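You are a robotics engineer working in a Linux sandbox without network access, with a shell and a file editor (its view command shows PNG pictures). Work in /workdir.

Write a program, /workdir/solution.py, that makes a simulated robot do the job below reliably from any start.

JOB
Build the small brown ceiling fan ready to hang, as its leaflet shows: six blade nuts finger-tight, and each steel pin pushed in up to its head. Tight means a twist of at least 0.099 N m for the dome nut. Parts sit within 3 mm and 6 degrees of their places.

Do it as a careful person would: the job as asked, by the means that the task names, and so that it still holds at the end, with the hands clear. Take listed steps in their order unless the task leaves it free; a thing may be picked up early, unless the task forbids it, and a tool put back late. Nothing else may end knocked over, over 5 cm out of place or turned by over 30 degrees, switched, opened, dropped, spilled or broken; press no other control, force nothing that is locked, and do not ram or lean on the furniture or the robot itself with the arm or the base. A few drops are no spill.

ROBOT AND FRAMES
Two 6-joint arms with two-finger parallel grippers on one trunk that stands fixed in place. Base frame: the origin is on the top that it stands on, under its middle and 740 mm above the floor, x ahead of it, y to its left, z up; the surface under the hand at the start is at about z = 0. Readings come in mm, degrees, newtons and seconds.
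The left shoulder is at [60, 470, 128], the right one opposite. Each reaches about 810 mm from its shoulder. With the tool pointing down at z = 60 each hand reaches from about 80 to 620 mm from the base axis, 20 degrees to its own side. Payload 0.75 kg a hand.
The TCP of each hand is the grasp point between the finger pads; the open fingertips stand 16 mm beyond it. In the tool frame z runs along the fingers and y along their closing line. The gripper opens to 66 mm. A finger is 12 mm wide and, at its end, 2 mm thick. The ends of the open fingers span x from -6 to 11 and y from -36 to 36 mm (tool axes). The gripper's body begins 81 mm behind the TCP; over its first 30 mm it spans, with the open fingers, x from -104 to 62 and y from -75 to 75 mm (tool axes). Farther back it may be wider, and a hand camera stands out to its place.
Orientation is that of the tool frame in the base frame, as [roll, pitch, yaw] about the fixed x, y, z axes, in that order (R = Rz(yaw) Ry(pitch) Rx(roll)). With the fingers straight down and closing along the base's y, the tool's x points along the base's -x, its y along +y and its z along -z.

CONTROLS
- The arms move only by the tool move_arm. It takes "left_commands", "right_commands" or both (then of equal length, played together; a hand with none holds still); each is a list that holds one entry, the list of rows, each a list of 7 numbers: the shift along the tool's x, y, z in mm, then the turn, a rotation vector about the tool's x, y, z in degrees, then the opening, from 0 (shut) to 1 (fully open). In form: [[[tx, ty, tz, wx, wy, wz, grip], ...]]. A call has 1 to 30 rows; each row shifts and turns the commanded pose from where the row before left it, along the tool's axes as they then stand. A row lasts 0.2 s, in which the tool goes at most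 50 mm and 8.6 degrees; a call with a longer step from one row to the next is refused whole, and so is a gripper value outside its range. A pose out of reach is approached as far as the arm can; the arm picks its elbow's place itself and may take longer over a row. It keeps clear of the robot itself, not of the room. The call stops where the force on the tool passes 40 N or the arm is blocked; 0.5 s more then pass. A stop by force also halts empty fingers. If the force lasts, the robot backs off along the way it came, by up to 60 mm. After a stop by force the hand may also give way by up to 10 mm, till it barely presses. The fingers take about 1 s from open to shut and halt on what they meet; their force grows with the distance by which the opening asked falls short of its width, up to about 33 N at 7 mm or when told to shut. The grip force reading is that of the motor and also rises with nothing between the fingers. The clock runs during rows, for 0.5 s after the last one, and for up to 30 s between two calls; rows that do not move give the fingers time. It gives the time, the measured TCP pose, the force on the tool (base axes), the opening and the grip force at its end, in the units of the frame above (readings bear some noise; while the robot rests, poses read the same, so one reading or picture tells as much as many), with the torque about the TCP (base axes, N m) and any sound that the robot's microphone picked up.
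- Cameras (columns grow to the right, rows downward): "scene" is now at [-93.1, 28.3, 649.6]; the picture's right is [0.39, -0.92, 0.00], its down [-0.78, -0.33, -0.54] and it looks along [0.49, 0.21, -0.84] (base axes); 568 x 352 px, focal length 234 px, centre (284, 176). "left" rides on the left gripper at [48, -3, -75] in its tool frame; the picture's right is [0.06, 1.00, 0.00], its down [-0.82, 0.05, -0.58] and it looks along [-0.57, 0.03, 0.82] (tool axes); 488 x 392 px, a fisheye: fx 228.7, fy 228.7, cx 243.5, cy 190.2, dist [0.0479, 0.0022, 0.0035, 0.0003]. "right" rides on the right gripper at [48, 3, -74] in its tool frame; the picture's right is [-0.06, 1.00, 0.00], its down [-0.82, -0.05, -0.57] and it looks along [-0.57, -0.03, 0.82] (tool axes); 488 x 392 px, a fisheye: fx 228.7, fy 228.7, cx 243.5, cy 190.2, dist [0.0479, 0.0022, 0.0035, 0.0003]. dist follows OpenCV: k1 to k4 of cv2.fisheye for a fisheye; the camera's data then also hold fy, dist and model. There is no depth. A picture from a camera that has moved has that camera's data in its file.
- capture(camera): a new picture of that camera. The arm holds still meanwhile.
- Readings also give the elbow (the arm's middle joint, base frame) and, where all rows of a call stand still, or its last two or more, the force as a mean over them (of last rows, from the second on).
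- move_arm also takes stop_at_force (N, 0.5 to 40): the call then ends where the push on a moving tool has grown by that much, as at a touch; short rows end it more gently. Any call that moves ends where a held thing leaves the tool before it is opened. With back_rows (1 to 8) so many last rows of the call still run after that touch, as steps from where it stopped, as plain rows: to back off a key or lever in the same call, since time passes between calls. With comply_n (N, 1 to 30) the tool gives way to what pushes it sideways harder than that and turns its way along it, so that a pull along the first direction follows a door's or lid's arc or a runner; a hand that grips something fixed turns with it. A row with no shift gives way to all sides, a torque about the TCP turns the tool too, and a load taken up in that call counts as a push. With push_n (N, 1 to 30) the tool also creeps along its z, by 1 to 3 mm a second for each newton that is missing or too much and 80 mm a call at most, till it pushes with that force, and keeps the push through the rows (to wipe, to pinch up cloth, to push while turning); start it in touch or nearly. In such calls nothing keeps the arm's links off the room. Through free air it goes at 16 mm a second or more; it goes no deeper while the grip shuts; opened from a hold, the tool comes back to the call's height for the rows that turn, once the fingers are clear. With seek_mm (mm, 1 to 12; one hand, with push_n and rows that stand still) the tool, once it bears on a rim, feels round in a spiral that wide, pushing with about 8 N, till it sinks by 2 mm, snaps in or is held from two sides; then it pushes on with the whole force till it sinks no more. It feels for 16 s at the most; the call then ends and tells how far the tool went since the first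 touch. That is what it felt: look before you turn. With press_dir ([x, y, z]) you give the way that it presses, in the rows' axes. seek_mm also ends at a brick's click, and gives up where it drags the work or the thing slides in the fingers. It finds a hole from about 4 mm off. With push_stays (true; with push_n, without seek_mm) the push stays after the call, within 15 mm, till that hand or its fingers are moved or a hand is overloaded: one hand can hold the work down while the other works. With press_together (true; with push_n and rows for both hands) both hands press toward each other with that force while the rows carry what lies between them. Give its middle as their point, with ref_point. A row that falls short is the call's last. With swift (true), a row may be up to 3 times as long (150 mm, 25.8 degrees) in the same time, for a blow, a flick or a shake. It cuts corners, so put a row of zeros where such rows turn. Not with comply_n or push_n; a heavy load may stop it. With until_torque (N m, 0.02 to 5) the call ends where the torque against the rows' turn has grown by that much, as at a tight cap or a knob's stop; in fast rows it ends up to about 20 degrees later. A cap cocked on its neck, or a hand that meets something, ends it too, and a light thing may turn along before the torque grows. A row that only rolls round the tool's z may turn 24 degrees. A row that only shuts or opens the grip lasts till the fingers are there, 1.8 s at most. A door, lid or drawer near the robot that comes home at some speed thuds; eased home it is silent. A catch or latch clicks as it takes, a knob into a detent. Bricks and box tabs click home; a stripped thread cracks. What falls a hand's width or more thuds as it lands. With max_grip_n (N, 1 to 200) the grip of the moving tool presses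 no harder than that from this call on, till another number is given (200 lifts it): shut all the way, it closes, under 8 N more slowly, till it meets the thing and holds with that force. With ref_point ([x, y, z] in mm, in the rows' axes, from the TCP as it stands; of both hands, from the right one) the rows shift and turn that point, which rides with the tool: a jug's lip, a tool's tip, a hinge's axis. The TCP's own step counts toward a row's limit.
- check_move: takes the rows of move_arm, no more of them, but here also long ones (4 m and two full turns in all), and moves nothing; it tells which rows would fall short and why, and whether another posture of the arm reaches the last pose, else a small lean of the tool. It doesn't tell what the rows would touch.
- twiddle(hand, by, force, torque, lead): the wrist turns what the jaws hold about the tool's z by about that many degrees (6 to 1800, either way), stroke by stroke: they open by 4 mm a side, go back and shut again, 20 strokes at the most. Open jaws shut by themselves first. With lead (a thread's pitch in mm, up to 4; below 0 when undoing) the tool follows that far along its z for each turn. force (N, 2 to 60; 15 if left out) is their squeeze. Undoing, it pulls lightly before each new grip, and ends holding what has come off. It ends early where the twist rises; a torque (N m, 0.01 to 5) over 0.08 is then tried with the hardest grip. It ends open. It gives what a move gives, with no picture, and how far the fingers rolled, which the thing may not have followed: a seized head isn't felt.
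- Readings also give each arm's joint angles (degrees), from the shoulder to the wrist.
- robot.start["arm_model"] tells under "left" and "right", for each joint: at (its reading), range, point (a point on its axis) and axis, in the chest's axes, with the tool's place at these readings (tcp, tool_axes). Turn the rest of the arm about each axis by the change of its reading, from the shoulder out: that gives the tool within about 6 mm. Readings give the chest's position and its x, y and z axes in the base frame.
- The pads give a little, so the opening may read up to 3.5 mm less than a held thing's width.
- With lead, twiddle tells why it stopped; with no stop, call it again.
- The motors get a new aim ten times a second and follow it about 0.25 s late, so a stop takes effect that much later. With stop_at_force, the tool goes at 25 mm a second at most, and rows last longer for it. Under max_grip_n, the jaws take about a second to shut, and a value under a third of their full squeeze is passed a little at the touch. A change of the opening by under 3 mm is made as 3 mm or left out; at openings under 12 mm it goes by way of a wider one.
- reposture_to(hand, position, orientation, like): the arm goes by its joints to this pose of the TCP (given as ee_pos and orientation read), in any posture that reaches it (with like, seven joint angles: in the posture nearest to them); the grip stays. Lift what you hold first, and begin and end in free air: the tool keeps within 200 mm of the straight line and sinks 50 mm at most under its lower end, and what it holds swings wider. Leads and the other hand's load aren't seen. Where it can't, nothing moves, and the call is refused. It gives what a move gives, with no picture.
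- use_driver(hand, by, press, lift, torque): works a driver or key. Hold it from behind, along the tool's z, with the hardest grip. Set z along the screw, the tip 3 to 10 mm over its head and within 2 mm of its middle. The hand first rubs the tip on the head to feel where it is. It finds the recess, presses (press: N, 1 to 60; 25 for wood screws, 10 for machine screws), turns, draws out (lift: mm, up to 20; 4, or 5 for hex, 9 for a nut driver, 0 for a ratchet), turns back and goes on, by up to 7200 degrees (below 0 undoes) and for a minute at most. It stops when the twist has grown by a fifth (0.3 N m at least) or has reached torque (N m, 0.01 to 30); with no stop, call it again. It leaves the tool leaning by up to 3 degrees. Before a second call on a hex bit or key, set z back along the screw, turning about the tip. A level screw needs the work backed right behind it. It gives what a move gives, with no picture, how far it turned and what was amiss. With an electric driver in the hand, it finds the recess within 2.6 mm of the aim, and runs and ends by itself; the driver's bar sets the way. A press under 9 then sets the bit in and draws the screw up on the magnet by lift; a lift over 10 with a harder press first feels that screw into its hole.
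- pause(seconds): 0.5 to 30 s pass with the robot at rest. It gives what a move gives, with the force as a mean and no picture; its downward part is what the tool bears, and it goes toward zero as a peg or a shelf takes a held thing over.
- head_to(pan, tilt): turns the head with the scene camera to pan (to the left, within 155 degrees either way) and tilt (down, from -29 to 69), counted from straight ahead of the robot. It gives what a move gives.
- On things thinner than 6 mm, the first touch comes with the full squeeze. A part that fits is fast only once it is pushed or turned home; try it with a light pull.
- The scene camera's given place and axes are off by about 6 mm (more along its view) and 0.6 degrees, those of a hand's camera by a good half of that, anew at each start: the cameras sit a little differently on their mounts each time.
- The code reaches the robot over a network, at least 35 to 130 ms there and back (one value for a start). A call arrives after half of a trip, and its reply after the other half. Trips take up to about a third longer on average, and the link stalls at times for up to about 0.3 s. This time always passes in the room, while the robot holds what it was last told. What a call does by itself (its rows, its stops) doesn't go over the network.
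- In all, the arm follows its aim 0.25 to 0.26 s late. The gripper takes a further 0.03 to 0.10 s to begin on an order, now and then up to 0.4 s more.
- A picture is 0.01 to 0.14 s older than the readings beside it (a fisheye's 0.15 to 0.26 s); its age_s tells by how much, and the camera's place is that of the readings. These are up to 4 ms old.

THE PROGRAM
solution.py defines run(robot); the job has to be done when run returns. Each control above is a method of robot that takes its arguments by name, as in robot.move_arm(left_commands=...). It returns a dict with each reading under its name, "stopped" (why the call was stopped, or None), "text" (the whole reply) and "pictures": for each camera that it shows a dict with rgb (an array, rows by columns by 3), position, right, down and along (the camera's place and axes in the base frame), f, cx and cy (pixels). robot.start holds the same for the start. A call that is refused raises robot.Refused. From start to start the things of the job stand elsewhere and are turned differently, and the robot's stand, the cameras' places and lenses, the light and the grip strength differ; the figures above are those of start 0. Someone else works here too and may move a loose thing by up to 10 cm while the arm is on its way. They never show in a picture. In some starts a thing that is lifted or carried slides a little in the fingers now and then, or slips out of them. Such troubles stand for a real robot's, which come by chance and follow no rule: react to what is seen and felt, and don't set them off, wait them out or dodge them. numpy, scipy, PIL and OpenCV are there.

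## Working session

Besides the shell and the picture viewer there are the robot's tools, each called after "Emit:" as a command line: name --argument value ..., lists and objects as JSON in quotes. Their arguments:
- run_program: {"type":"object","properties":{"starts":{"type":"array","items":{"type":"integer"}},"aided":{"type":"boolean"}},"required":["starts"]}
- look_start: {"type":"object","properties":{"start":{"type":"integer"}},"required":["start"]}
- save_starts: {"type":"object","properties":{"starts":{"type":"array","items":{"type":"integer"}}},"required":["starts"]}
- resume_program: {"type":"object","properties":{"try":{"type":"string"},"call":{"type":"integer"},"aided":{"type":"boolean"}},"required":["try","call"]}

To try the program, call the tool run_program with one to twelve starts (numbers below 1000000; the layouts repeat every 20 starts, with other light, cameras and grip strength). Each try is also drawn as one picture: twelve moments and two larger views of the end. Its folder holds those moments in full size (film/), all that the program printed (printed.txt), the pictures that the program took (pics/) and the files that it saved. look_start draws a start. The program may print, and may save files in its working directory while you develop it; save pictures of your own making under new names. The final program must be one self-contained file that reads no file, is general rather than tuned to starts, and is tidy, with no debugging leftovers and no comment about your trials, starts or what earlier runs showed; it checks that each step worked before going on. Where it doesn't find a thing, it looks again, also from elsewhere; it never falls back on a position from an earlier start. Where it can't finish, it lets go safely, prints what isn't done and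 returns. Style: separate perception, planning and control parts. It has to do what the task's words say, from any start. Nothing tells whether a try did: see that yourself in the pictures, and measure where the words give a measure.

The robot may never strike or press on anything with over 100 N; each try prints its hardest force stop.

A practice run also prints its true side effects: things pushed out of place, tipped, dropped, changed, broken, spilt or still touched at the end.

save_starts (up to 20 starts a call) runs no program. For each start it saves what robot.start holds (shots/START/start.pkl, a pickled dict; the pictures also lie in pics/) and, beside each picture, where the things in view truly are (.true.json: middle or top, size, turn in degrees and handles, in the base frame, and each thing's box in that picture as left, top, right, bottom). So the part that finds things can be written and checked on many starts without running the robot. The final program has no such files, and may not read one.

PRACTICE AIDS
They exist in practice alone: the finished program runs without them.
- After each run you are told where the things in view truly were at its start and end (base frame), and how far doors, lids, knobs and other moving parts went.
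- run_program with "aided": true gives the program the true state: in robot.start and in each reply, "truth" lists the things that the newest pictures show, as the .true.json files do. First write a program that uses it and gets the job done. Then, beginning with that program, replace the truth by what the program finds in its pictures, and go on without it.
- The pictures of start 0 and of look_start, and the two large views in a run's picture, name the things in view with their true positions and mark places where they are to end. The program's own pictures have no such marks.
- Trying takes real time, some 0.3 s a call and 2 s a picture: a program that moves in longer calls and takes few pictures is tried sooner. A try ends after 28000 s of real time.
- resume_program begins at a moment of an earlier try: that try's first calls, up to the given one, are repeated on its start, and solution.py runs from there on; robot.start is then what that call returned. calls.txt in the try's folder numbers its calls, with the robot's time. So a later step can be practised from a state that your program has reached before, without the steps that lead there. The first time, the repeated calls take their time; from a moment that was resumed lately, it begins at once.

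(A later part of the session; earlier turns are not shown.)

View /workdir/runs/037_start86/film.png

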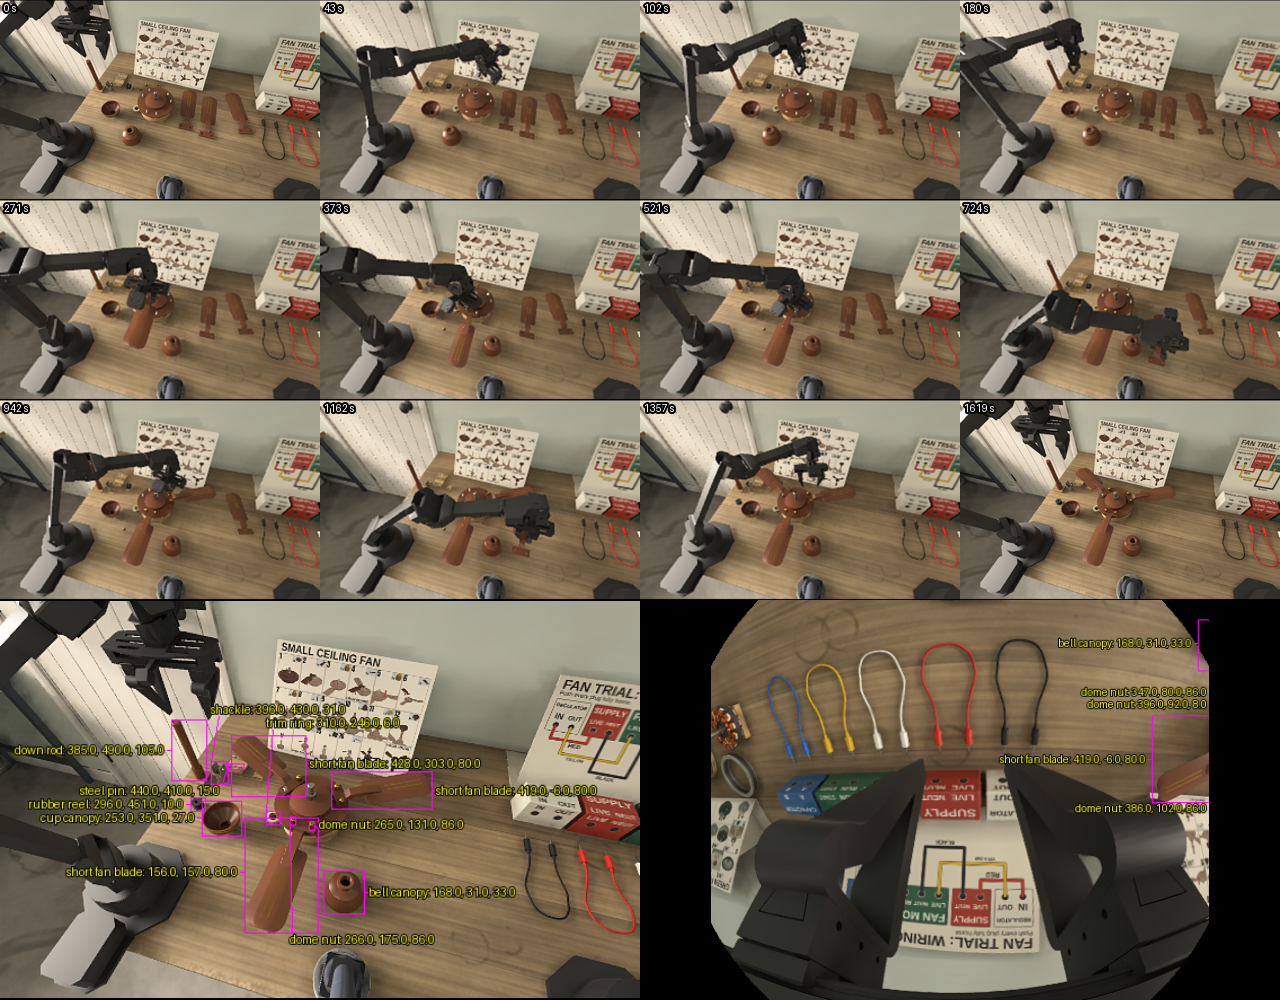

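View /workdir/runs/037_start87/film.png

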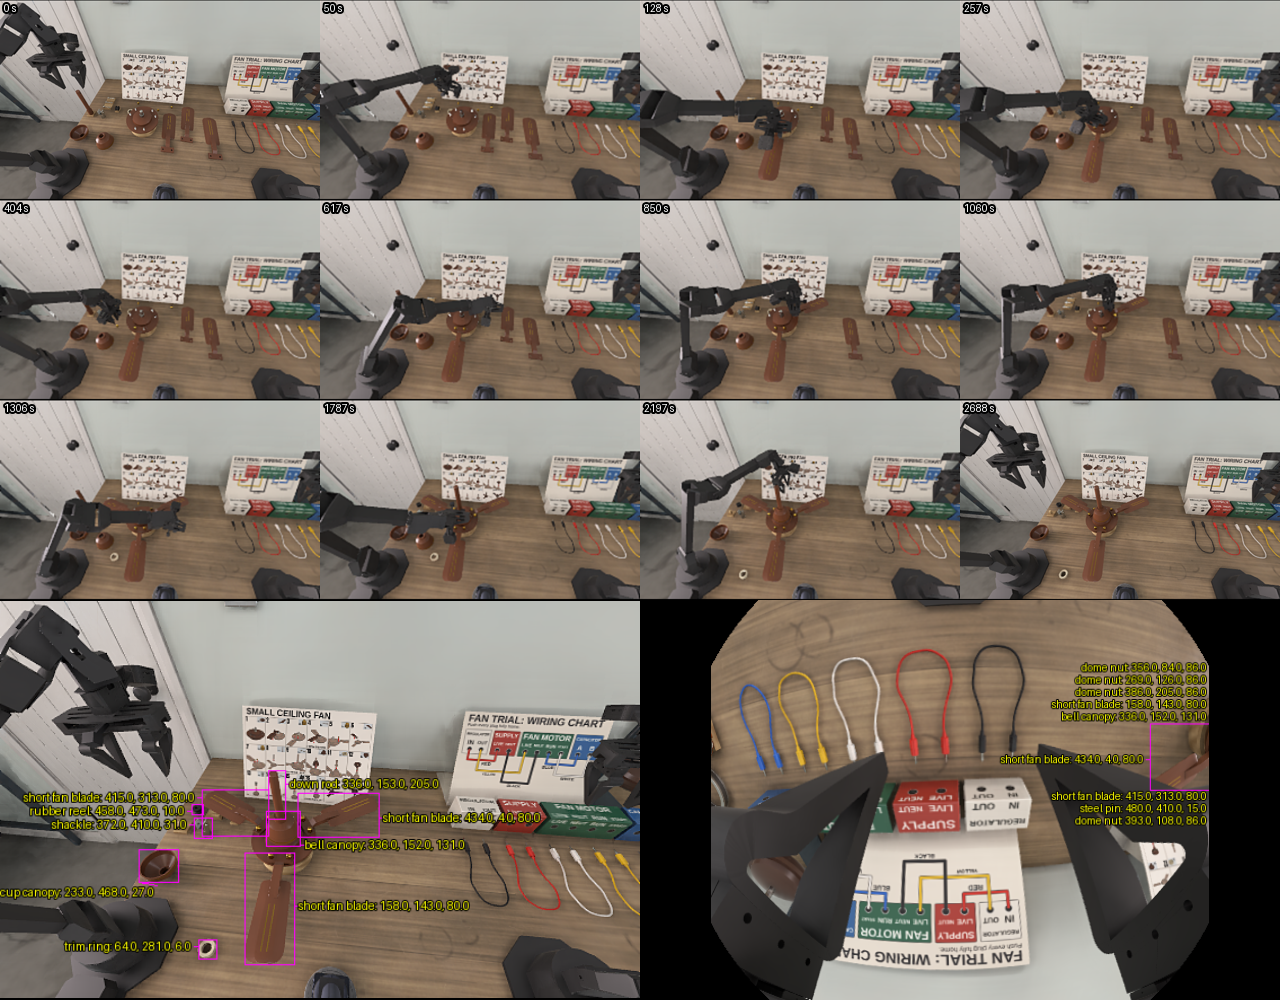

